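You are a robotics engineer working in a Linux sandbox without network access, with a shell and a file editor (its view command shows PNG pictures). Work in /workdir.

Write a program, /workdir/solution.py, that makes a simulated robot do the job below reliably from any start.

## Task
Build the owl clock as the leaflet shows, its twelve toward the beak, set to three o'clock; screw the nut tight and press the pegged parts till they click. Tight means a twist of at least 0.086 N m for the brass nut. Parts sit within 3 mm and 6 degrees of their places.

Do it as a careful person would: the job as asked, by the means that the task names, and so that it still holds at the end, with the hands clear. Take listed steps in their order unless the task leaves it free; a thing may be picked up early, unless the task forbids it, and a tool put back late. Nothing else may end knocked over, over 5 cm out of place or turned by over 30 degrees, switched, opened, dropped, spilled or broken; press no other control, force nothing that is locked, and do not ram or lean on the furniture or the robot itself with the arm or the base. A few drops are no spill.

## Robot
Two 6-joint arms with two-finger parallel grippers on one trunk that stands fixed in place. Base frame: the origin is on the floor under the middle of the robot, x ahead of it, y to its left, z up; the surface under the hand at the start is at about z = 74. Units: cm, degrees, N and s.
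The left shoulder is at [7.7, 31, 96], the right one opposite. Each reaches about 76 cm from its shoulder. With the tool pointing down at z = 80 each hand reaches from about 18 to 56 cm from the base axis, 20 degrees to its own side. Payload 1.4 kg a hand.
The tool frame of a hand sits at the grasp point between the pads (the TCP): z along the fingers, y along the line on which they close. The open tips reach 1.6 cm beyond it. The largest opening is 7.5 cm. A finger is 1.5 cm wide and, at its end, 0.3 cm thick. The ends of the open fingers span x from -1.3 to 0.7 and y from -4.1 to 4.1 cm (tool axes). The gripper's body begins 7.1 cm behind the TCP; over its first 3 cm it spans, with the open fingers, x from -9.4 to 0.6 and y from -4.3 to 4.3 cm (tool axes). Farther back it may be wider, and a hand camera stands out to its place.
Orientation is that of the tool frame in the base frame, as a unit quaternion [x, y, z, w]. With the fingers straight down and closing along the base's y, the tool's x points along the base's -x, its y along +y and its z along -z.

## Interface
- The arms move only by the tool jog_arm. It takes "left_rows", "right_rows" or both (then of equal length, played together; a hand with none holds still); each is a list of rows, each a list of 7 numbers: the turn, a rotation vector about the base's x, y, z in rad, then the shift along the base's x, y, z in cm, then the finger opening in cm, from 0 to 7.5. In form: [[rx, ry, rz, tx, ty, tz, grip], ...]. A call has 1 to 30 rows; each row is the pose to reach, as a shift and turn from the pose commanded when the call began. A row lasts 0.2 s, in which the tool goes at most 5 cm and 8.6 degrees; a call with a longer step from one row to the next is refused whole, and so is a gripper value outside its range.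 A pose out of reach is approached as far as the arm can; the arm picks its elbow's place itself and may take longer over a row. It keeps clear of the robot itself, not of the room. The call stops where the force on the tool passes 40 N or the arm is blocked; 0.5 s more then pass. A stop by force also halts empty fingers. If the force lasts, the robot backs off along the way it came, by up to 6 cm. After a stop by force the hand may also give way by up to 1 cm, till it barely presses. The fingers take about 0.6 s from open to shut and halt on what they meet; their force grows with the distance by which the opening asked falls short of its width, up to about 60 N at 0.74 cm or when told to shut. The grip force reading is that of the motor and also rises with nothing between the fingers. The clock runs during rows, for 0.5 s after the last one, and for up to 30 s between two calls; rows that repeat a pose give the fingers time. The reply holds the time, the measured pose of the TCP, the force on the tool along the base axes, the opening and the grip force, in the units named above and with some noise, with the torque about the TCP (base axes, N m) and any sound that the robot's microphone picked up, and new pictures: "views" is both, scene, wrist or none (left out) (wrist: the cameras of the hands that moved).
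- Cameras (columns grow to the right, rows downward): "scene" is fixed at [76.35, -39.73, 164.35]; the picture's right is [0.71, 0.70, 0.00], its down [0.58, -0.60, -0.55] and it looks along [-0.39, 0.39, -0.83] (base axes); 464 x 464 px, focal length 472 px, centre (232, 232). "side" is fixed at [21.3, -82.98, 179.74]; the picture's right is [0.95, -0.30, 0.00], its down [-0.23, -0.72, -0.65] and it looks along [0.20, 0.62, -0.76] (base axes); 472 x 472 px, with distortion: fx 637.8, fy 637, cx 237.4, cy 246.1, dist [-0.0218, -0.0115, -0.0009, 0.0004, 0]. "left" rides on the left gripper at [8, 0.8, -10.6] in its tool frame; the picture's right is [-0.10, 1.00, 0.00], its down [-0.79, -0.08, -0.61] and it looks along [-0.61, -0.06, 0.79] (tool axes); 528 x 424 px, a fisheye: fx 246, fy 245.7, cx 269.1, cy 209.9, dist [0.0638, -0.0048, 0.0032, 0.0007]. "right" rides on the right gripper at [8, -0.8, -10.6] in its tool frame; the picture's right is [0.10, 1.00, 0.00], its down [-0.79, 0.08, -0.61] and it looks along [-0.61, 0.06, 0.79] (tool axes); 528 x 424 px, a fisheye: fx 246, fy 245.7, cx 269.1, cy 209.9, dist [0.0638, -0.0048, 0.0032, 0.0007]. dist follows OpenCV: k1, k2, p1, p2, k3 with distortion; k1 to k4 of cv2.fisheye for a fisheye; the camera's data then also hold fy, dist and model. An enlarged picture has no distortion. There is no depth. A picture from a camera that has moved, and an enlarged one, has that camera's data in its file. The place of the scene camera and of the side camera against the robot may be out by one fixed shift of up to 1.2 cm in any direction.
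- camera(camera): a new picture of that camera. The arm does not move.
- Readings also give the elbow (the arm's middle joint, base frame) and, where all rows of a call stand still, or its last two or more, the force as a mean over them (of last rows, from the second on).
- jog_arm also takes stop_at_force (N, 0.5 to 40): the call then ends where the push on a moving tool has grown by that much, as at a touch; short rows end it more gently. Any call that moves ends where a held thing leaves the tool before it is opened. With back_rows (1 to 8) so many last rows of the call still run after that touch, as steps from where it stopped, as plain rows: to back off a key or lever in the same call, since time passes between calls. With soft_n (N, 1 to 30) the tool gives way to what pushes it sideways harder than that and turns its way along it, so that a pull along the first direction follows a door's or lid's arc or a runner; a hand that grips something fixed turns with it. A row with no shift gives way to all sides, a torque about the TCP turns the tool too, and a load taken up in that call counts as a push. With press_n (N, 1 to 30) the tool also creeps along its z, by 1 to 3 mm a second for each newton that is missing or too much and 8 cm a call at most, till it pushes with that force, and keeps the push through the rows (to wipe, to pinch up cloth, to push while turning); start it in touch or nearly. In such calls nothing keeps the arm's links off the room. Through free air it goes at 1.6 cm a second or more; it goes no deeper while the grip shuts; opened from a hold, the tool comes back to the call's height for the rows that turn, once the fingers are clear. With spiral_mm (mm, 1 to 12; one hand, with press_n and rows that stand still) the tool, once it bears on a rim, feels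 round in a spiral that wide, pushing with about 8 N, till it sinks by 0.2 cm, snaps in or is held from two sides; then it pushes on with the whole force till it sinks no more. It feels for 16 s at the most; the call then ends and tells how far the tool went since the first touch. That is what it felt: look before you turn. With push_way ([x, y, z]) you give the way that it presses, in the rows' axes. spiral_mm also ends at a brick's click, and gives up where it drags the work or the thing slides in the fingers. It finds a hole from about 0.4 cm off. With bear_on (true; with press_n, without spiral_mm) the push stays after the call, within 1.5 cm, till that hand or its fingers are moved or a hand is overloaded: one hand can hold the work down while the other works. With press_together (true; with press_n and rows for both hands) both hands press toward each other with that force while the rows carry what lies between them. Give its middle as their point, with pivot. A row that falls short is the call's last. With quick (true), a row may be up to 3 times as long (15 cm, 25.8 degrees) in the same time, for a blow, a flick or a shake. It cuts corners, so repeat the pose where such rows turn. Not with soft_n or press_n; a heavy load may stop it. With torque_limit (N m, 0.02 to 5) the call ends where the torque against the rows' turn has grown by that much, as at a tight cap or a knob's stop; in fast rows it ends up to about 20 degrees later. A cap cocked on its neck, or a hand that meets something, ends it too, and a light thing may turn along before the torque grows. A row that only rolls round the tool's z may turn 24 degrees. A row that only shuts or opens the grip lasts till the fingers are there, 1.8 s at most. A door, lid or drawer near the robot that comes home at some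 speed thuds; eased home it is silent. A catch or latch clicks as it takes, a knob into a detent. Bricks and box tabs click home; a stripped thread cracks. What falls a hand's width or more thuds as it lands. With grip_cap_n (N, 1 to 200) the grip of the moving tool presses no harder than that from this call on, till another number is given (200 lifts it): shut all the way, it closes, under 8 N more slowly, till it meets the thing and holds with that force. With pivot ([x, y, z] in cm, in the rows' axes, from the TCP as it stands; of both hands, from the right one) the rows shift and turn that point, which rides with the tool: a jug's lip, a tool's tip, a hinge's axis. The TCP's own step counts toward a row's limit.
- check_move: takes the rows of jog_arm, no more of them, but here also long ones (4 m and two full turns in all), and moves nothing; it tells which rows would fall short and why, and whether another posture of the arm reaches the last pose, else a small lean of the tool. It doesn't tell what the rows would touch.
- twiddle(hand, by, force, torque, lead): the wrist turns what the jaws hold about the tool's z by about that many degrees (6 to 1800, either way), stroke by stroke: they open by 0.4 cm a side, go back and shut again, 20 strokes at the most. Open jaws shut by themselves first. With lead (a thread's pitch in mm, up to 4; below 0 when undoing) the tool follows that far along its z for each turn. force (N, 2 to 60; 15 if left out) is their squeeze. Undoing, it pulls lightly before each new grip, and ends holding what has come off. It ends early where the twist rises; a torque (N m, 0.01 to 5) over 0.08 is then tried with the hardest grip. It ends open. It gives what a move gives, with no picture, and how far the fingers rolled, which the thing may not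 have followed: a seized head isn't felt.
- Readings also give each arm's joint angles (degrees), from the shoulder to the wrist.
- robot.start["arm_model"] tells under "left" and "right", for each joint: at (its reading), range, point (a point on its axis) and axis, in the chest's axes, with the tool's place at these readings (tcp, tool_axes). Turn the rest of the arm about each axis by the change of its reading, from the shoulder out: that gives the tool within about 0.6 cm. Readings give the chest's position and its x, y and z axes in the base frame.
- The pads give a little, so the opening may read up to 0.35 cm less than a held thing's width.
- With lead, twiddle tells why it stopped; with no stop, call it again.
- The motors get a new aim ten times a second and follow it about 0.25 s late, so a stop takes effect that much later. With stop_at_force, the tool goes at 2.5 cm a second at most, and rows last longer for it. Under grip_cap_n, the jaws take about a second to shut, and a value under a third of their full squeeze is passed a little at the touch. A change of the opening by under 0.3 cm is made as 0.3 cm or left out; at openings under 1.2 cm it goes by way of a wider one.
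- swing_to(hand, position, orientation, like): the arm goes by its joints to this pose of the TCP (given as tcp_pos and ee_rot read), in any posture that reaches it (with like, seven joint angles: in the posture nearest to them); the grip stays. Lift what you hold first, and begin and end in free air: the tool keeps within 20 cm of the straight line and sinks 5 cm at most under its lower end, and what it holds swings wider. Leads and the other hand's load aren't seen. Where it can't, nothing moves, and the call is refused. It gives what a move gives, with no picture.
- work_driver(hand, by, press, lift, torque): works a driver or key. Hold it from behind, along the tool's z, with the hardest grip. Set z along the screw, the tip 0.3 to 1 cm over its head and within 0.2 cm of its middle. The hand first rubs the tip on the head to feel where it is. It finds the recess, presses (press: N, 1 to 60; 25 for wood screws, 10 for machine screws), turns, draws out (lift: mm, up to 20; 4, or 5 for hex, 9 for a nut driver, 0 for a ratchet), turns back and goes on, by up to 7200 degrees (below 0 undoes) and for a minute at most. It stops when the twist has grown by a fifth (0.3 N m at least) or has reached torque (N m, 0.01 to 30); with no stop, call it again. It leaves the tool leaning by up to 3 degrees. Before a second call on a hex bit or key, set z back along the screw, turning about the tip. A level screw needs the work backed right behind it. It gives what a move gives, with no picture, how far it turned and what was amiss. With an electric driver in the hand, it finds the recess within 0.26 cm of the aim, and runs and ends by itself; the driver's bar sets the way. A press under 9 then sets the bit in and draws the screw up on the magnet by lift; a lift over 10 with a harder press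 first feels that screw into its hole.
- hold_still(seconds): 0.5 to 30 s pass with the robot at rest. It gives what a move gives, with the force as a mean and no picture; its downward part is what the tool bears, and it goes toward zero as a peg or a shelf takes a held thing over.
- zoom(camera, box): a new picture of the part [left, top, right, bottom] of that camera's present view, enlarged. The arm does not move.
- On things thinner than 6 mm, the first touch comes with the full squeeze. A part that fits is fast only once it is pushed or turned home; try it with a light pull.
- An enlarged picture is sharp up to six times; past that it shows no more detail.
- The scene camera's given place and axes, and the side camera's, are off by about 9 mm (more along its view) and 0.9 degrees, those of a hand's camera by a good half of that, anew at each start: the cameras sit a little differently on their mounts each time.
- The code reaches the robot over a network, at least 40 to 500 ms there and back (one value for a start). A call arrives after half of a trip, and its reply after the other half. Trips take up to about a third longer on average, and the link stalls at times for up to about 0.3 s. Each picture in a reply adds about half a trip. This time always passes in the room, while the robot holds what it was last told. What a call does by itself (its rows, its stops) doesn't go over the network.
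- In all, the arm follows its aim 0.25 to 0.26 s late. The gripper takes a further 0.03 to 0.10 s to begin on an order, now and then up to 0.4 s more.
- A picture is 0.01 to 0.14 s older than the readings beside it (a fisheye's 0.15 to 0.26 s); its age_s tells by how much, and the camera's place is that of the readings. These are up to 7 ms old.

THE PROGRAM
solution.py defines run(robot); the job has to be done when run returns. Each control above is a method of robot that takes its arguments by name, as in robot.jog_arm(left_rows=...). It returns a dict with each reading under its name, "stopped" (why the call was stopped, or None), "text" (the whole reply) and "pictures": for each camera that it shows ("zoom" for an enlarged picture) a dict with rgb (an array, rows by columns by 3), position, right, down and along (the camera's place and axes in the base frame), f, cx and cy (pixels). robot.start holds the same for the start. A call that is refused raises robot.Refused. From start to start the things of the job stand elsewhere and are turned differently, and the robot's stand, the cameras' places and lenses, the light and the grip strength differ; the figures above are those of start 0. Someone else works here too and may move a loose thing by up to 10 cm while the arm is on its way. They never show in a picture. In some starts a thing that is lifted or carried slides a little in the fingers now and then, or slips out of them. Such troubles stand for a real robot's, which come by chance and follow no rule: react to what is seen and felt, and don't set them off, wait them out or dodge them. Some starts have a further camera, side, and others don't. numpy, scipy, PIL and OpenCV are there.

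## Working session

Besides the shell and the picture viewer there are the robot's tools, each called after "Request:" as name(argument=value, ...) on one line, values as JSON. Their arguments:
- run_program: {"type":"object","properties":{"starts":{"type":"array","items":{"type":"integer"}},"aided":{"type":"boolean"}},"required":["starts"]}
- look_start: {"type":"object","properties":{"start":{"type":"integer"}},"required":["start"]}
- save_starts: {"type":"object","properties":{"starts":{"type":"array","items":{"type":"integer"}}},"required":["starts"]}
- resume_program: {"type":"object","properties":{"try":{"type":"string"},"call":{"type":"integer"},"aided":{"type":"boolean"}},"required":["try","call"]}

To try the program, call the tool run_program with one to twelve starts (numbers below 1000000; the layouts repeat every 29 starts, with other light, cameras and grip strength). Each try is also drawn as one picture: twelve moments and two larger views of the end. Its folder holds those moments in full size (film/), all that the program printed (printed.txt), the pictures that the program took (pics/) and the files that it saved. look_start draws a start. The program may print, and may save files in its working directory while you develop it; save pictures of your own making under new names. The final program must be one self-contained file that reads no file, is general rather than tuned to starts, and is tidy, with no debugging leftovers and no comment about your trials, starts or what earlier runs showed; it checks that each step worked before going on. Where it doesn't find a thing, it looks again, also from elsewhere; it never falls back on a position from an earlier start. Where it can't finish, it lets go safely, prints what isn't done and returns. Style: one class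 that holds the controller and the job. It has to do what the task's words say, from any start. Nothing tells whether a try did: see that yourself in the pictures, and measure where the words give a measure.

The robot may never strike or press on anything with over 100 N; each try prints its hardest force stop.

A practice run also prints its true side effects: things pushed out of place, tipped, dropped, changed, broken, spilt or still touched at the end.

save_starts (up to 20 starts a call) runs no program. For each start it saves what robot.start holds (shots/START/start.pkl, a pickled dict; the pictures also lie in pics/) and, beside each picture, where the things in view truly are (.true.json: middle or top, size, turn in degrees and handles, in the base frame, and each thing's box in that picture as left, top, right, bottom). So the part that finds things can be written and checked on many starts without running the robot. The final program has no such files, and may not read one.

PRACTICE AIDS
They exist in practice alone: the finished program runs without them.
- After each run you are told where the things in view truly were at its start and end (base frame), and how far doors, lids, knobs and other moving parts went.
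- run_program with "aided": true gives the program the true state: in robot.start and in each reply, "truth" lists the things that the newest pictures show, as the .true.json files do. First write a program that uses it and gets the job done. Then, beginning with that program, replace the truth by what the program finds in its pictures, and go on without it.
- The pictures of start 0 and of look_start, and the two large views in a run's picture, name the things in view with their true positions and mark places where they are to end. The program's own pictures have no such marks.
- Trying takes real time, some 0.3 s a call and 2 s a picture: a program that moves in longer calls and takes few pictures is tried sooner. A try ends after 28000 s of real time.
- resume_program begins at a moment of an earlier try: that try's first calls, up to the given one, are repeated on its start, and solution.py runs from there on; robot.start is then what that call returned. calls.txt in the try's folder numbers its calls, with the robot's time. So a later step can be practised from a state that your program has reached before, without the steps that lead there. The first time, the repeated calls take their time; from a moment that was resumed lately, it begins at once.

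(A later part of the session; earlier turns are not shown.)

```bash
cd /workdir && cat src/c_pictures.py
```

```text
# ------------------------------------------------------------------ pictures

TINTS = dict(
    blue=lambda r, g, b: (b - r) / (r + b + 300) * 4,
    warm=lambda r, g, b: (r - b) / (r + b + 20) * 2,
    brass=lambda r, g, b: (g - b) / (g + b + 20) * 2,
    red=lambda r, g, b: (r - g) / (r + g + 20) * 2,
    navy=lambda r, g, b: -np.log(r + g + 40) * 1.5,
    dark=lambda r, g, b: -np.log(np.maximum(np.maximum(r, g), b) + 20),
    light=lambda r, g, b: np.log(np.maximum(np.maximum(r, g), b) + 20),
    any=lambda r, g, b: np.log(r + g + b + 60),
    shade=lambda r, g, b: -np.log(r + g + b + 60),
    white=lambda r, g, b: np.log(np.minimum(np.minimum(r, g), b) + 20) * 2)
FADING = 'any', 'shade'
# How many pixels aside an edge is sought in each round of a fit.
NEAR, FAR = (10, 6, 4, 3), (16, 10, 6, 4, 3)


def tone(tint, colours):
    """A measure that is higher on a solid of this tint than beside it; 'any' may also be lower."""
    return TINTS[tint](*np.moveaxis(colours, -1, 0))


def contrast(tint, within, beside):
    return np.abs(within - beside) if tint == 'any' else within - beside


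def fisheye_radius(picture, angle):
    return angle * np.polyval([*picture['dist'][::-1], 1], angle ** 2)


def project(picture, points):
    """The pixels at which points, given in the camera's frame, show."""
    focal = [picture['f'], picture.get('fy', picture['f'])]
    if picture.get('model') == 'fisheye':
        aside = np.linalg.norm(points[..., :2], axis=-1, keepdims=True) + 1e-9
        plane = points[..., :2] / aside * fisheye_radius(picture, np.arctan2(aside, points[..., 2:]))
    else:
        plane = points[..., :2] / np.maximum(points[..., 2:], 1e-3)
    return plane * focal + [picture['cx'], picture['cy']]


def sample(image, pixels):
    pixels = (pixels - .5).astype('f4')
    return cv2.remap(image, pixels[..., 0], pixels[..., 1], cv2.INTER_LINEAR, borderMode=cv2.BORDER_REPLICATE)


def inside(picture, points, border=4):
    pixels = project(picture, points)
    size = np.array(picture['rgb'].shape[1::-1])
    ahead = points[..., 2] > .3 * np.linalg.norm(points, axis=-1)
    return ahead & (pixels > border).all(-1) & (pixels < size - border).all(-1)


def hidden_by(body, eye, points, margin, also_behind=False):
    """Which lines of sight from the eye to the points pass through a solid grown by the margin."""
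    length = np.linalg.norm(points - eye, axis=1)
    way = (points - eye) / length[:, None]
    near = np.linalg.norm(np.cross(way, body.middle - eye), axis=1) < body.radius + 2 * max(margin, 0)
    hidden = np.zeros(len(points), bool)
    if near.any():
        rate = way[near] @ body.planes[:, :3].T
        depth = (margin - body.planes[:, 3] - body.planes[:, :3] @ eye) / np.where(np.abs(rate) < 1e-9, 1e-9, rate)
        enter, leave = np.where(rate < 0, depth, 0).max(1), np.where(rate >= 0, depth, 1e9).min(1)
        hidden[near] = (enter < leave) & (also_behind | (enter < length[near] - 2.5 * max(margin, 0) - .02))
    return hidden


def subset(record, keep):
    return Record(**{name: values[keep] for name, values in vars(record).items()})


def visible_edges(picture, model, T, screens=()):
    """The edge points of a model at T that show past the screens (model, pose, margin).

    All poses are given in the camera's frame.
    """
    eye = inverse(T)[:3, 3]
    parts = []
    for index, body in enumerate(model):
        if body.tint is None:
            continue
        lower, upper = (((eye - body.points) * normal).sum(1) > 0 for normal in (body.lower, body.upper))
        top = (body.upper[:, 2] > .999) & upper
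        recess = body.lines in ('hole', 'waist')
        if body.lines == 'waist':
            shows = top & lower | (body.lower[:, 2] < -.999) & ~lower & ~upper
        else:
            shows = lower != upper if body.lines == 'outline' else top
        keep = np.flatnonzero(shows)
        for other in model:
            if other is not body and other.opaque and len(keep):
                merges = other.tint == body.tint and not recess
                margin = -.02 if recess or other.tint is None else .08
                keep = keep[~hidden_by(other, eye, body.points[keep], margin, merges)]
        outward = (body.lower + body.upper)[keep]
        outward[top[keep] | recess, 2] = 0
        parts.append((body.points[keep], body.along[keep], unit(outward) * (-1 if recess else 1),
                      np.full(len(keep), index)))
    edges = Record(**dict(zip(('points', 'along', 'outward', 'body'), map(np.concatenate, zip(*parts)))))
    keep = inside(picture, apply(T, edges.points))
    for screen, place, margin in screens:
        back = inverse(place)
        points = apply(back @ T, edges.points)
        for body in screen:
            if body.opaque:
                keep &= ~hidden_by(body, back[:3, 3], points, margin)
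    return subset(edges, keep)


def edge_normals(picture, edges, T):
    """The pixels of edge points, and the directions along and out of the edge in the picture."""
    pixels = project(picture, apply(T, edges.points))
    along = unit(project(picture, apply(T, edges.points + .01 * edges.along)) - pixels)
    outward = project(picture, apply(T, edges.points + .01 * edges.outward)) - pixels
    normal = along[:, ::-1] * [1, -1]
    return pixels, along, normal * np.where((outward * normal).sum(1) < 0, -1, 1)[:, None]


def find_edges(picture, model, edges, T, reach):
    """Seeks each edge point across its edge, up to reach pixels: its pixel, normal and clearness."""
    pixels, along, normal = edge_normals(picture, edges, T)
    pad = 8
    offsets = np.arange(-2 * reach - pad, 2 * reach + pad + 1) / 2
    lines = pixels[:, None] + offsets[None, :, None] * normal[:, None]
    colours = sum(sample(picture['smooth'], lines + k * along[:, None]) for k in (-1, 0, 1)) / 3
    drop = np.zeros((len(pixels), len(offsets) - 2 * pad))
    for index in np.unique(edges.body):
        own, tint = edges.body == index, model[index].tint
        tones = tone(tint, colours[own])
        drop[own] = contrast(tint, tones[:, pad - 3:-pad - 3], tones[:, pad + 3:-pad + 3])
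    best = (drop * np.exp(-.5 * (offsets[pad:-pad] / (.9 * reach)) ** 2)).argmax(1)
    row = np.arange(len(pixels))
    clearness = np.clip(drop[row, best] / .12 - 1, 0, 1)
    change = unit(colours[row, best + pad + 4] - colours[row, best + pad - 4])
    slope = np.maximum((np.gradient(colours, axis=1) * change[:, None]).sum(2), 0) ** 2
    shift = offsets[best + pad]
    for _ in range(3):
        weight = slope * np.exp(-.5 * ((offsets - shift[:, None]) / 1.3) ** 2)
        shift = (weight * offsets).sum(1) / (weight.sum(1) + 1e-9)
    return pixels + shift[:, None] * normal, normal, clearness


def fit_edges(picture, model, guess, spread, screens=(), start=None, reaches=NEAR):
    """Fits a model's pose to a picture; spread is the covariance of the step from the guess.

    Returns the pose, the step, what the picture alone tells of it (information and evidence),
    and as a score the share of the edge points that lie on an edge. Edges of some tints may fade.
    """
    prior = np.linalg.inv(spread)
    step = np.zeros(6) if start is None else step_between(guess, start)
    for reach in reaches:
        T = nudge(guess, step)
        edges = visible_edges(picture, model, T, screens)
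        if len(edges.body) < 8:
            return Record(pose=T, step=step, score=0., count=0, edges=edges, good=np.zeros(len(edges.body), bool))
        found, normal, clearness = find_edges(picture, model, edges, T, reach)
        misses = [((project(picture, apply(nudge(guess, step + change), edges.points)) - found) * normal).sum(1)
                  for change in PROBES]
        miss, slope = misses[0], (np.array(misses[1:]) - misses[0]).T / TINY
        noise = np.hypot(.4, .012 * picture['f'] / np.linalg.norm(apply(T, edges.points), axis=1))
        change = np.zeros(6)
        for blur in np.geomspace(.7 * reach, max(.3, reach / 7), 6):
            scale = np.maximum(blur, 1.3 * noise)
            weight = clearness / (1 + ((miss + slope @ change) / scale) ** 2) ** 2
            weight = weight * min(1., 40 / max(weight.sum(), 1e-9)) / (noise * scale / 1.3)
            information = slope.T @ (slope * weight[:, None])
            change = -np.linalg.solve(information + prior, slope.T @ (weight * miss) + prior @ step)
        step = step + change
    good = (np.abs(miss + slope @ change) < 2.4 * noise) & (clearness > .5)
    due = (clearness > .5) | np.array([body.tint not in FADING for body in model])[edges.body]
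    return Record(pose=nudge(guess, step), step=step, information=information, evidence=(information + prior) @ step,
                  score=good.sum() / max(due.sum(), .6 * len(due), 14), count=good.sum(), edges=edges, good=good)


def search_plane(picture, model, guess, span, turns=(0.,), screens=()):
    """The pose, shifted by up to span in the guess's own plane and turned, whose edges stand out most."""
    size = picture['f'] / np.linalg.norm(guess[:3, 3])
    pitch = max(span / 14, 1 / size)
    gap = max(1.3, pitch * size)
    blurred = cv2.GaussianBlur(picture['smooth'], (0, 0), gap / 2)
    tones = {tint: tone(tint, blurred) for tint in {body.tint for body in model} - {None}}
    line = np.arange(-span, span + pitch / 2, pitch)
    shifts = np.array([(x, y, 0) for x in line for y in line])
    middle = flat(*middle_of(model))
    best = -1., guess
    for turn in turns:
        T = guess @ middle @ flat(yaw=turn) @ inverse(middle)
        edges = visible_edges(picture, model, T, screens)
        edges = subset(edges, slice(None, None, 1 + len(edges.body) // 120))
        if len(edges.body) < 8:
            continue
        normal = gap * edge_normals(picture, edges, T)[2]
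        pixels = project(picture, apply(T, edges.points) + (shifts @ guess[:3, :3].T)[:, None])
        merit = np.zeros(len(shifts))
        for index in np.unique(edges.body):
            own, tint = edges.body == index, model[index].tint
            drop = contrast(tint, *(sample(tones[tint], pixels[:, own] + side * normal[own]) for side in (-1, 1)))
            merit += np.clip(drop / .3, -.7, 1).sum(1) / len(own)
        if merit.max() > best[0]:
            best = merit.max(), pose(guess[:3, :3] @ shifts[merit.argmax()]) @ T
    return best[1]


def tab_marks(picture, T, screens):
    """For each quarter turn of the movement at T, how sharp the picture is where its tab would be.

    The shiny tab may take on the table's colour. Only on the far side can it also lack a bright edge.
    """
    body, tab, *shaft = MODELS['movement']
    light = tone('any', picture['smooth'])
    size = picture['f'] / np.linalg.norm(T[:3, 3])
    sharp = np.abs(cv2.GaussianBlur(light, (0, 0), .025 * size) - cv2.GaussianBlur(light, (0, 0), .06 * size))
    sharp = cv2.dilate(sharp, np.ones((int(.25 * size) + 1,) * 2))
    marks = np.zeros(4)
    for quarter in range(4):
        turned = T @ flat(yaw=quarter * np.pi / 2)
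        points = apply(turned, visible_edges(picture, [tab], turned).points)
        for model, place, margin in [([body, *shaft], T, 0), *screens]:
            back = inverse(place)
            for other in model:
                points = points[~hidden_by(other, back[:3, 3], apply(back, points), .3 + margin, True)]
        if len(points) > 3:
            marks[quarter] = np.percentile(sample(sharp, project(picture, points)[None]), 80)
        eye = inverse(turned)[:3, 3]
        if eye[1] < -abs(eye[0]) or len(points) <= 3:
            marks[quarter] = max(marks[quarter], .02)
    return marks


# ------------------------------------------------------------------ the table seen from above

MAP_CELL, MAP_CORNER, MAP_SHAPE = .2, np.array([0, -75]), (475, 825)
MAP_POINTS = np.dstack([*np.indices(MAP_SHAPE) * MAP_CELL, np.zeros(MAP_SHAPE)]) + [*MAP_CORNER, TABLE + .5]
# Each part's colour, and the area in square cm that it takes up in a slanting view.
LOOKS = dict(wing=('navy', 27), foot=('warm', 12), beak=('warm', 8.5), eye=('white', 20), pupil=('dark', 6.2),
             movement=('dark', 33), face=('warm', 135), nut=('warm', 5.4), hour=('dark', 5.2), minute=('warm', 6.4),
             cap=('warm', 2.2))
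TINT_COLOURS = dict(brass='warm', red='warm', any='white')


def map_cells(points):
    cells = np.round((points[..., :2] - MAP_CORNER) / MAP_CELL).astype(int)
    return np.clip(cells, 0, np.array(MAP_SHAPE) - 1)


def sighted(eye, point, z):
    """Where a part that rests at a height lies, if a map of the table shows it at a point."""
    return (point + (eye - point) * (z - TABLE) / (eye[2] - point[2]))[:2]


def grown(mask, width):
    size = 2 * int(round(width / MAP_CELL)) + 1
    return cv2.dilate(mask, cv2.getStructuringElement(cv2.MORPH_ELLIPSE, (size, size)))


def covered(picture, screens, colour=None):
    """The pixels that the screens take up, or their solids of one colour."""
    mask = np.zeros(picture['rgb'].shape[:2], 'u1')
    for model, place, _ in screens:
        for body in model:
            points = apply(place, np.vstack([body.points, body.corners]))
            points = points[points[:, 2] > .5]
            if len(points) > 2 and colour in (None, TINT_COLOURS.get(body.tint, body.tint)):
                cv2.fillConvexPoly(mask, cv2.convexHull(project(picture, points).astype('i4')), 255)
    return cv2.dilate(mask, np.ones((7, 7)))


def top_view(picture, camera, screens, known=()):
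    """Maps of where the picture shows, past the screens, bare table and colours other than the known things'."""
    points = apply(inverse(camera), MAP_POINTS)
    pixels = project(picture, points)
    clear = inside(picture, points) & (sample(covered(picture, screens), pixels) == 0)
    clear &= np.linalg.norm(points, axis=2) < 64
    shown = clear & (sample(covered(picture, known), pixels) == 0)
    colours = sample(picture['smooth'], pixels) + 5
    grey = shown & (np.ptp(colours, axis=2) < .3 * colours.max(2)) & (np.abs(MAP_POINTS[..., 0] - 48) < 20)
    table = usual = np.median(colours[grey], axis=0) if grey.any() else np.full(3, 150.)
    for limit in (.25, .15, .1):
        ratio = colours / table
        bare = (shown & (np.abs(ratio.mean(2) - 1) < limit) & (np.ptp(ratio, axis=2) < .1)).astype('f4')[::5, ::5, None]
        total = cv2.GaussianBlur(np.dstack([colours[::5, ::5] * bare, bare]), (0, 0), 4) + 1e-3 * np.r_[usual, 1]
        table = cv2.resize(total[..., :3] / total[..., 3:], MAP_SHAPE[::-1])
    r, g, b = np.moveaxis(colours / table - 1, -1, 0)
    ground = dict(shown=shown, bare=(np.abs(g) < .2) & (np.abs(r - b) < .13), blue=(b - r > .35) & (g > -.33))
    parts = dict(navy=(b - r > .14) & (g < -.33), dark=(g < -.36) & (np.abs(r - b) < .14),
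                 white=np.minimum(r, b) > .21, warm=r - b > .2)
    return ({name: (mask & shown).astype('u1') for name, mask in ground.items()}
            | {name: (mask & clear & (sample(covered(picture, known, name), pixels) == 0)).astype('u1')
               for name, mask in parts.items()})


def find_board(view):
    """The level pose at which the board, less dial and eyes, covers most blue and least bare table, or None."""
    gain = ((view['blue'] | view['navy']).astype('f4') - view['bare'])[::2, ::2]
    shapes = [(plate.corners, 1.) for plate in MODELS['board'][:4]]
    shapes += [(stack(oval(*disc), 0), 0.) for disc in ((0, 0, 6.5), (3.6, 11.5, 2.8), (-3.6, 11.5, 2.8))]
    best = 70 / (2 * MAP_CELL) ** 2, None
    for yaw in np.arange(0, 360, 4) * DEG:
        outline = np.zeros((105, 105), 'f4')
        for corners, weight in shapes:
            cells = apply(flat(yaw=yaw), corners)[:, 1::-1] / (2 * MAP_CELL) + 52.5
            cv2.fillConvexPoly(outline, cv2.convexHull(cells.astype('i4')), weight)
        _, merit, _, (column, row) = cv2.minMaxLoc(cv2.filter2D(gain, -1, outline, borderType=cv2.BORDER_CONSTANT))
        if merit > best[0]:
            best = merit, flat(*MAP_POINTS[2 * row, 2 * column, :2], TABLE, yaw)
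    return best[1]


def find_blobs(view):
    """Patches of one colour: the middle of each, the kinds that it may be, and whether it lies free."""
    ground = view['bare'] | view['blue']
    blobs = []
    for colour in ('navy', 'dark', 'white', 'warm'):
        closed = cv2.morphologyEx(view[colour], cv2.MORPH_CLOSE, np.ones((3, 3)))
        for contour in cv2.findContours(closed, cv2.RETR_LIST, cv2.CHAIN_APPROX_NONE)[0]:
            area = (len(contour) / 2 - cv2.contourArea(contour, True)) * MAP_CELL ** 2
            kinds = [kind for kind, (own, usual) in LOOKS.items() if own == colour and .3 < area / usual < 2.2]
            if not kinds:
                continue
            low, high = np.maximum(contour.min(0)[0] - 8, 0), contour.max(0)[0] + 9
            window = slice(low[1], high[1]), slice(low[0], high[0])
            patch = cv2.drawContours(np.zeros_like(ground[window]), [contour - low], 0, 1, cv2.FILLED)
            ring = grown(patch, 1.4) > grown(patch, .7)
            shown = view['shown'][window][ring]
            free = (shown.mean() > .6 and ground[window][ring].sum() > .7 * shown.sum()
                    and view['shown'][window][patch > 0].mean() > .6)
            blobs.append(Record(middle=MAP_POINTS[window][patch > 0].mean(0), kinds=kinds, area=area, free=free))
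    return blobs
```

```bash
cd /workdir && cat src/d_controller.py
```

```text
# ------------------------------------------------------------------ the controller and the job

# An arm's errors: of its base, joint zeros, sag, backlash, the tool's seat, and a rest that wanders.
BASE, ZERO, SAG, BACKLASH, SEAT, WANDER = (slice(6 * k, 6 * k + 6) for k in range(6))
ARM_SPREAD = np.r_[.7, .7, .9, np.array([.8, 1.2, .8, 1, 1, 1, 2, 2, 1.5, .01, .05, .08, .3, .3, .01,
                                         .15, .1, .06, .1, .12, .06]) * DEG,
                   .3, .3, .3, np.array([.5, .5, 4, .05, .05, .06, .1, .08, .08]) * DEG]
ARM_USUAL = np.r_[np.zeros(15), np.array([.4, .3, 0, -.2, -.1, 0, -.03, -.13, -.02]) * DEG, np.zeros(12)]
FRICTION = np.array([.5, 1.3, 1.1, .8, .75, .75]) * DEG
STIFFNESS, PLAY = np.array([80, 80, 80, 10, 10, 10]), .2 * DEG
WAYS, RUN_UP, EASE = np.array([1, 1, 1, -1, 1, 1]), 3 * DEG, FRICTION * [.4, .6, .6, .6, .4, .6]
LEAST_ELBOW = ELBOW_BEND + 12 * DEG
REGRASP_COST = 3.
HOVER, TIGHT_SPARE = .5, .6
HELD_SPREAD = np.array([.04, .06, .04, .6 * DEG, 1.5 * DEG, 1.5 * DEG])
SLID_SPREAD = np.array([.3, .08, .3, 1.5 * DEG, 8 * DEG, 3 * DEG])
OFFSETS = np.array(list(itertools.product(np.linspace(-.36, .36, 25), repeat=2)))
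JIGGLE = np.array([[0, 0, 0], [0, 0, 0], [1, 0, 0], [-1, 0, 0], [0, 1, 0], [0, -1, 0]]) * .1
CARRY_GRIP, NUT_GRIP, FIRM_GRIP = 30, 32, 55
NUT_PITCH, NUT_RUN, NUT_HOLD, NUT_TWIST = .1, .6, .36, .12
TROUBLES = InterruptedError, RuntimeError, ValueError, IndexError


@contextlib.contextmanager
def going_on():
    """Reports a setback, which is raised as an InterruptedError, and lets the work go on."""
    try:
        yield
    except InterruptedError as setback:
        print(f'Setback: {setback}.')


class OwlClockBuilder:
    """Finds the parts, carries each to its place on the board and makes it fast."""

    def __init__(self, robot):
        self.robot = robot
        self.reply = robot.start
        self.state = np.tile(ARM_USUAL, 2)
        self.spread = np.diag(np.tile(ARM_SPREAD, 2) ** 2)
        self.arms = [self.describe_arm(index, hand) for index, hand in enumerate(HANDS)]
        self.things = []
        self.board = None
        self.steps = leaflet_steps()
        self.working = self.arms[0]
        self.clicked = False
        self.cut_short = False
        self.knocks = 0
        self.lost_at = None
        self.twists = []
        self.flaws = []
        self.known_table = np.zeros((0, 2))
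        self.bad_spots = np.zeros((0, 2))

    # -------------------------------------------------------------- where the arms are

    def describe_arm(self, index, hand):
        start = self.robot.start
        model = start['arm_model'][hand]
        chest = np.subtract(start[hand + '_tcp_pos'], model['tcp'])
        shoulder = chest + [*model['point'][0][:2], model['point'][1][2]]
        q = self.joint_angles(hand, model['at'])
        limits = np.sort([self.joint_angles(hand, ends) for ends in np.transpose(model['range'])], axis=0)
        tool = forward(shoulder, q)
        mount = inverse(tool) @ self.camera_reading(start['pictures'][hand])
        return Record(hand=hand, shoulder=shoulder, limits=limits,
                      errors=np.arange(36) + 36 * index, q=q, aim=tool, anchored=False, pull=np.zeros(6),
                      friction=np.array([FRICTION, -FRICTION]), given_mount=mount, mount=mount,
                      gap=start[hand + '_finger_gap'], grip=7.5, holds=None, approaches=0)

    @staticmethod
    def joint_angles(hand, readings):
        """The six joint angles, those of the mirrored right arm counted like the left arm's."""
        q = np.array(readings)[[0, 1, 3, 4, 5, 6]] * DEG
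        return q if hand == 'left' else q * [-1, 1, 1, 1, -1, -1] + [0, 0, 0, 0, np.pi, 0]

    @staticmethod
    def camera_reading(picture):
        axes = np.array([picture['right'], picture['down'], picture['along']]).T
        return pose(picture['position'], Rotation.from_matrix(axes).as_matrix())

    @staticmethod
    def bending(errors, q, pull):
        """By how much the joints truly differ from their readings; pull tells which way each last went."""
        pitch = np.cumsum(q[..., 1:4], -1) - [0, ELBOW_BEND, 0]
        load = np.zeros(q.shape)
        load[..., 3:0:-1] = np.cumsum((np.sin(pitch) * [7.5, 5, 1.4])[..., ::-1], -1)
        load[..., 4] = .6 * np.cos(q[..., 4]) * np.cos(pitch[..., 2])
        return errors[ZERO] + errors[SAG] * load + errors[BACKLASH] * pull + errors[WANDER]

    def tool(self, arm, state=None, q=None):
        """Where the fingers truly are, or would be at the readings q."""
        errors = (self.state if state is None else state)[arm.errors]
        q = arm.q if q is None else q
        chain = forward((0, 0, 0), q + self.bending(errors, q, arm.pull))
        return nudge(nudge(pose(arm.shoulder), errors[BASE]) @ chain, errors[SEAT])

    def camera(self, arm, state=None):
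        return self.tool(arm, state) @ arm.mount

    def solve(self, arm, T, pull=0.):
        """The readings at which the fingers truly are at T (one pose or many), and the reach to spare."""
        errors = self.state[arm.errors]
        base, seat = nudge(pose(arm.shoulder), errors[BASE]), nudge(np.eye(4), errors[SEAT])
        bent, spare = backward(np.zeros(3), inverse(base) @ T @ inverse(seat))
        return bent - self.bending(errors, bent, pull), spare

    def joints_for(self, arm, T, pull=0.):
        return self.solve(arm, T, pull)[0]

    def room(self, arm, T):
        """How freely the arm reaches T (one pose or many): 1 or more is ample, below 0 is not at all."""
        q, spare = self.solve(arm, T)
        to_limits = np.minimum(q - arm.limits[0], arm.limits[1] - q).min(-1)
        balls = (T[..., None, :3, 3] + BALL_MIDDLES @ np.swapaxes(T[..., :3, :3], -1, -2) - arm.shoulder)[..., ::2]
        to_stand = (np.linalg.norm(np.maximum(balls - STAND_EDGE, 0), axis=-1) - BALL_RADII).min(-1)
        return np.min([(spare - .3) / 3, (to_limits - 3 * DEG) / (12 * DEG), (to_stand - .8) / 3], axis=0)

    def note_joints(self, arm, q):
        keep = np.exp(-np.abs(q - arm.q).sum() / (40 * DEG))
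        wander = arm.errors[WANDER]
        self.state[wander] *= keep
        self.spread[wander] *= keep
        self.spread[:, wander] *= keep
        self.spread[wander, wander] += (1 - keep ** 2) * ARM_SPREAD[WANDER] ** 2
        arm.pull = np.clip(arm.pull + (q - arm.q) / PLAY, -1, 1)
        arm.q = q

    def listen(self, reply):
        self.clicked |= any(line.startswith('heard') and ('snap' in line or 'click' in line)
                            for line in reply['text'].splitlines())
        return reply

    def note(self, reply):
        """Takes in the readings of a reply; the TCP's place sharpens the rounded joint angles."""
        self.reply = self.listen(reply)
        for arm in self.arms:
            q = self.joint_angles(arm.hand, reply[arm.hand + '_joint angles'])
            places = np.array([forward(arm.shoulder, q + change)[:3, 3] for change in PROBES])
            slope = (places[1:] - places[0]).T / TINY
            miss = reply[arm.hand + '_tcp_pos'] - places[0]
            self.note_joints(arm, q + slope.T @ np.linalg.solve(slope @ slope.T + 100 * np.eye(3), miss))
            arm.gap = reply[arm.hand + '_finger_gap']
        return reply

    # -------------------------------------------------------------- moving

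    def play(self, arm, aims, pressing=False, **options):
        """Commands the poses one a row, with rows put in where a step is too long."""
        rows = []
        for before, aim in zip([arm.aim] + aims, aims):
            step = step_between(before, aim)
            count = int(max(np.linalg.norm(step[:3]) / 4.8, np.linalg.norm(step[3:]) / (8.3 * DEG))) + 1
            rows += [nudge(before, step * k / count) for k in range(1, count + 1)]
        for first in range(0, len(rows), 30):
            batch = rows[first:first + 30]
            numbers = [[*turn_of(aim @ inverse(arm.aim)), *(aim - arm.aim)[:3, 3], arm.grip] for aim in batch]
            reply = self.robot.jog_arm(**{arm.hand + '_rows': np.array(numbers).tolist()}, **options)
            arm.aim = batch[-1]
            self.note(reply)
            short_row = re.search(r'out of reach.*?row (\d+)', reply['text'])
            self.cut_short = bool(reply['stopped']) or 'out of reach' in reply['text']
            if self.cut_short:
                still_pressing = pressing and short_row and not reply['stopped']
                arm.aim = batch[int(short_row[1]) - 1] if still_pressing else forward(arm.shoulder, arm.q)
                arm.anchored = False
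                break
        if arm.holds and arm.gap < arm.holds.width - .35:
            raise InterruptedError(f'the {arm.holds.kind} has left the fingers')
        if reply['stopped'] and not pressing:
            self.knocks += 'force' in reply['stopped']
            raise (RuntimeError if self.knocks > 2 else InterruptedError)('the hand was stopped on its way')

    def anchor(self, arm):
        """After a call that ended early, makes the commanded pose known again by commanding the present one."""
        if arm.anchored:
            return
        here = forward(arm.shoulder, arm.q)
        try:
            reply = self.robot.swing_to(hand=arm.hand, position=here[:3, 3].tolist(),
                                        orientation=Rotation.from_matrix(here[:3, :3]).as_quat().tolist(),
                                        like=list(self.reply[arm.hand + '_joint angles']))
        except self.robot.Refused:
            return
        arm.aim, arm.anchored = here, not reply['stopped']
        self.note(reply)

    def glide(self, arm, path, speed=3.5):
        """Follows a path of joint angles smoothly, each motor leading by its joint's friction."""
        path = np.array(path)
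        path += np.outer(np.maximum(0, LEAST_ELBOW - path[:, 2]), [0, -.5, 1, -.5, 0, 0])
        path = np.array([arm.q, *np.clip(path, arm.limits[0] + 2.5 * DEG, arm.limits[1] - 2.5 * DEG)])
        places = np.array([forward(arm.shoulder, q)[:3, 3] for q in path])
        lengths = np.maximum(np.linalg.norm(np.diff(places, axis=0), axis=1),
                             np.linalg.norm(np.diff(path, axis=0), axis=1) / (2.5 * DEG))
        marks = np.r_[0, np.cumsum(lengths + 1e-6)]
        left, pace, ticks = 0., .3, []
        while left < marks[-1]:
            ticks.append(marks[-1] - left)
            left += min(pace, speed, 1.2 + np.sqrt(1.2 * (marks[-1] - left)))
            pace *= 1.6
        lead = backward(arm.shoulder, arm.aim)[0] - arm.q
        rest, aims = arm.q, []
        for tick in ticks[::-1]:
            q = np.array([np.interp(tick, marks, column) for column in path.T])
            moving = np.abs(q - rest) > .08 * DEG
            lead = np.where(moving, np.where(q > rest, *arm.friction), lead + rest - q)
            rest = np.where(moving, q, rest)
            aims.append(forward(arm.shoulder, q + lead))
            lead = lead + q - rest
        self.play(arm, aims + aims[-1:])

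    def line(self, arm, start, end):
        """Joint angles along the straight line between two true poses."""
        step = step_between(start, end)
        count = int(max(np.linalg.norm(step[:3]) / 2, np.linalg.norm(step[3:]) / (8 * DEG))) + 1
        return [self.joints_for(arm, nudge(start, step * k / count)) for k in range(1, count + 1)]

    def set_grip(self, arm, opening, **options):
        arm.grip = float(np.clip(opening, 0, 7.5))
        self.play(arm, [arm.aim], **options)

    # -------------------------------------------------------------- where the things are

    def add_thing(self, kind, place, on=None):
        """Gives a thing six slots in the filter: x, y and yaw, and a rise and two tilts that are mostly nil."""
        thing = Record(kind=kind, model=MODELS[kind], slots=len(self.state) + np.arange(6),
                       on=None, z=TABLE, tilted=False, taken=None, in_hand=None, slid=False, width=0., done=False)
        self.state = np.r_[self.state, np.zeros(6)]
        self.spread = np.pad(self.spread, (0, 6))
        self.things.append(thing)
        self.put(thing, place, on)
        return thing

    def put(self, thing, place, on=None, spread=1.):
        """Takes the thing to lie level at this place, known to spread cm, on the table or on a thing."""
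        local = place if on is None else inverse(self.place(on)) @ place
        thing.on, thing.z, thing.tilted = on, local[2, 3], False
        self.state[thing.slots] = local[0, 3], local[1, 3], yaw_of(local), 0, 0, 0
        self.spread[thing.slots] = self.spread[:, thing.slots] = 0
        self.loosen(thing, spread)

    def loosen(self, thing, spread):
        turn = 1e-3 if thing.kind in ROUND else spread / (8 if thing.kind == 'board' else 3)
        self.spread[thing.slots, thing.slots] += np.array([spread, spread, turn, 0, 0, 0]) ** 2

    def tilt(self, thing, place):
        """Takes the thing to lie tilted as this pose is, at a height that is known only roughly."""
        thing.tilted = True
        self.state[thing.slots[4:]] = step_between(self.place(thing), place)[3:5]
        self.spread[thing.slots[3:], thing.slots[3:]] += np.array([.3, .08, .08]) ** 2

    def place(self, thing, state=None):
        for arm in self.arms:
            if arm.holds is thing:
                return self.tool(arm, state=state) @ thing.in_hand
        x, y, yaw, rise, *tilts = (self.state if state is None else state)[thing.slots]
        local = flat(x, y, thing.z + rise, yaw) @ pose(turn=(*tilts, 0))
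        return local if thing.on is None else self.place(thing.on, state) @ local

    def snap(self, arm, points=None):
        """A picture by the hand's camera, enlarged on the world points if some are given."""
        if points is None:
            picture = self.listen(self.robot.camera(camera=arm.hand))['pictures'][arm.hand]
        else:
            lens = self.robot.start['pictures'][arm.hand]
            size = np.array(lens['rgb'].shape[1::-1])
            pixels = np.clip(project(lens, apply(inverse(self.camera(arm)), points)), 0, size)
            half = np.clip(np.ptp(pixels, axis=0).max() / 2, 64, 150)
            middle = np.clip((pixels.max(0) + pixels.min(0)) / 2, half + 1, size - half - 1)
            corners = [int(v) for v in np.r_[middle - half, middle + half]]
            picture = self.listen(self.robot.zoom(camera=arm.hand, box=corners))['pictures']['zoom']
        self.note_joints(arm, backward(arm.shoulder, self.camera_reading(picture) @ inverse(arm.given_mount))[0])
        return dict(picture, smooth=cv2.GaussianBlur(picture['rgb'].astype('f4'), (0, 0), .7))

    def bounds(self, thing, margin):
        """World points round a thing, that far outside it."""
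        corners = np.vstack([body.corners for body in thing.model])
        return apply(self.place(thing), (corners[:, None] + margin * np.c_[circle(1, 8), np.zeros(8)]).reshape(-1, 3))

    @staticmethod
    def hand_screens(arm):
        """The hand and what it holds, with poses in its camera's frame."""
        hand = inverse(arm.mount)
        held = [(arm.holds.model, hand @ arm.holds.in_hand, .12)] if arm.holds else []
        return [(gripper_model(arm.gap), hand, .1), (GRIPPER_BODY, hand, .3)] + held

    def screens(self, arm, seen):
        """What may hide a thing from the arm's camera, with poses in the camera's frame."""
        back = inverse(self.camera(arm))
        near = [thing for thing in self.lying(seen) if thing is not self.board
                and np.linalg.norm((self.place(thing) - self.place(seen))[:2, 3]) < 25]
        return (self.hand_screens(arm)[:2 if seen is arm.holds else 3]
                + [(thing.model, back @ self.place(thing), .4 if thing.kind == 'face' and not seen.on else .12)
                   for thing in near])

    @staticmethod
    def fit_floor(thing, T):
        """The covariance that the faults of a model leave in a fit at T, however sharp the picture."""
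        large = thing.kind == 'board'
        depth = np.r_[inverse(T)[:3, 3], 0, 0, 0] * (.001 if large else max(.006, .012 / thing.model[0].radius))
        return np.outer(depth, depth) + np.diag(np.r_[[.012] * 3, [(.06 if large else .6) * DEG] * 3] ** 2)

    def measure(self, arm, picture, thing, span=0., near=None):
        """Fits a lying thing in a picture and, if the fit is good, updates the filter with it.

        The thing is sought up to span from where it is thought to be, or from the pose near.
        """
        guess = inverse(self.camera(arm)) @ self.place(thing)
        slots, below = arm.errors, thing
        while below:
            slots, below = np.r_[slots, below.slots], below.on
        slope = np.zeros((6, len(self.state)))
        for slot in slots:
            state = self.state.copy()
            state[slot] += TINY
            slope[:, slot] = step_between(guess, inverse(self.camera(arm, state)) @ self.place(thing, state)) / TINY
        large, floor, screens = thing.kind == 'board', self.fit_floor(thing, guess), self.screens(arm, thing)
        start = guess if near is None else inverse(self.camera(arm)) @ near
        if span:
            turns = [0.] if thing.kind in ROUND else np.arange(-2, 3) * (1.5 if large else 6) * DEG
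            start = search_plane(picture, thing.model, start, span, turns, screens)
        leeway = .3 + span + np.linalg.norm((start - guess)[:3, 3])
        loose = slope @ self.spread @ slope.T + floor
        loose += np.diag([leeway, leeway, .02, .001, .001, 1e-3 if thing.kind in ROUND else .1 + leeway / 8]) ** 2
        reaches = FAR if np.sqrt(loose[2, 2]) > .3 or not (large or span) else NEAR
        fit = fit_edges(picture, thing.model, guess, loose, screens, start, reaches)
        if fit.score < .5 or fit.count < (60 if large else 14):
            return None
        for _ in range(2):
            expected = slope @ self.spread @ slope.T + floor
            weights = np.linalg.inv(expected)
            narrowed = np.linalg.inv(fit.information + weights)
            step = narrowed @ fit.evidence
            fit.surprise = step @ weights @ step + (step - fit.step) @ fit.information @ (step - fit.step)
            if fit.surprise < 30:
                break
            log('  surprise', thing.kind, fit.surprise, fit.score, fit.count, fit.step / UNITS)
            if large and (fit.score < .62 or fit.count < 110):
                return None
            self.loosen(thing, leeway)
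            self.spread[arm.errors[WANDER], arm.errors[WANDER]] += (3 * ARM_SPREAD[WANDER]) ** 2
        else:
            return None
        gain = self.spread @ slope.T @ weights
        self.state += gain @ step
        self.spread -= gain @ (expected - narrowed) @ gain.T
        self.spread = (self.spread + self.spread.T) / 2
        return fit

    def mind_tab(self, arm, picture, part):
        """Turns the loose movement's square by quarters, so that its tab lies where the picture shows it."""
        seen = inverse(self.camera(arm)) @ self.place(part)
        marks = tab_marks(picture, seen, self.screens(arm, part))
        log('tab', marks * 100)
        self.state[part.slots[2]] += np.argmax(marks * [1.3, 1, 1, 1]) * np.pi / 2

    def measure_held(self, arm, picture=None):
        """Fits the held part in a picture: as it was taken, unless it fits clearly better as having slid."""
        def fit_with(spread, starts, reaches):
            freedom = to_part @ np.diag(spread ** 2) @ to_part.T + floor / 2
            if part.kind in ROUND:
                freedom[5] = freedom[:, 5] = [0, 0, 0, 0, 0, 1e-8]
            fit = max((fit_edges(picture, part.model, guess, freedom + floor, screens, hand @ start, reaches)
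                       for start in starts), key=lambda fit: fit.score)
            weighed = np.linalg.solve(freedom + floor, fit.step)
            fit.in_hand = nudge(part.taken, freedom @ weighed)
            fit.score *= fit.count >= 14 and fit.step @ weighed < 20
            return fit

        part, hand = arm.holds, inverse(arm.mount)
        picture = picture or self.snap(arm, self.bounds(part, 1))
        guess, to_part = hand @ part.taken, np.kron(np.eye(2), part.taken[:3, :3].T)
        floor, screens = self.fit_floor(part, guess), self.screens(arm, part)
        fit = max((fit_with(HELD_SPREAD, [part.in_hand], reaches) for reaches in (NEAR[2:], NEAR)),
                  key=lambda fit: fit.score)
        if fit.score < .85:
            slid = fit_with(SLID_SPREAD, [pose((x, 0, z), (0, tilt * DEG, 0)) @ part.taken for x in (-.5, 0, .5)
                                          for z in (0, .5) for tilt in (-10, 0, 10)], FAR)
            if slid.score > max(.5, fit.score + .12):
                log('SLID', part.kind, step_between(inverse(part.taken), inverse(slid.in_hand)) / UNITS, fit.score, slid.score)
                fit, part.taken, part.slid = slid, slid.in_hand, True
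        if fit.score < .5:
            return None
        part.in_hand = fit.in_hand
        return fit

    def calibrate_camera(self, arm):
        """Finds how the camera sits on the hand from pictures of the fingers."""
        given = inverse(arm.given_mount)
        spread = np.diag([.5, .5, .5, .007, .007, .007]) ** 2
        information, evidence, start = np.linalg.inv(spread), np.zeros(6), None
        for opening in (7.5, 4.5, 2):
            self.set_grip(arm, opening)
            model = gripper_model(arm.gap)
            tips = apply(self.tool(arm), stack(circle(arm.gap / 2 + 2), 0))
            picture = self.snap(arm, None if start is None else tips)
            fit = fit_edges(picture, model, given, spread, [(GRIPPER_BODY, given, .5)], start,
                            (25, *FAR) if start is None else NEAR)
            if fit.score > .5:
                information, evidence = information + fit.information, evidence + fit.evidence
                start = nudge(given, np.linalg.solve(information, evidence))
                arm.mount = inverse(start)
        self.set_grip(arm, 7.5)
```

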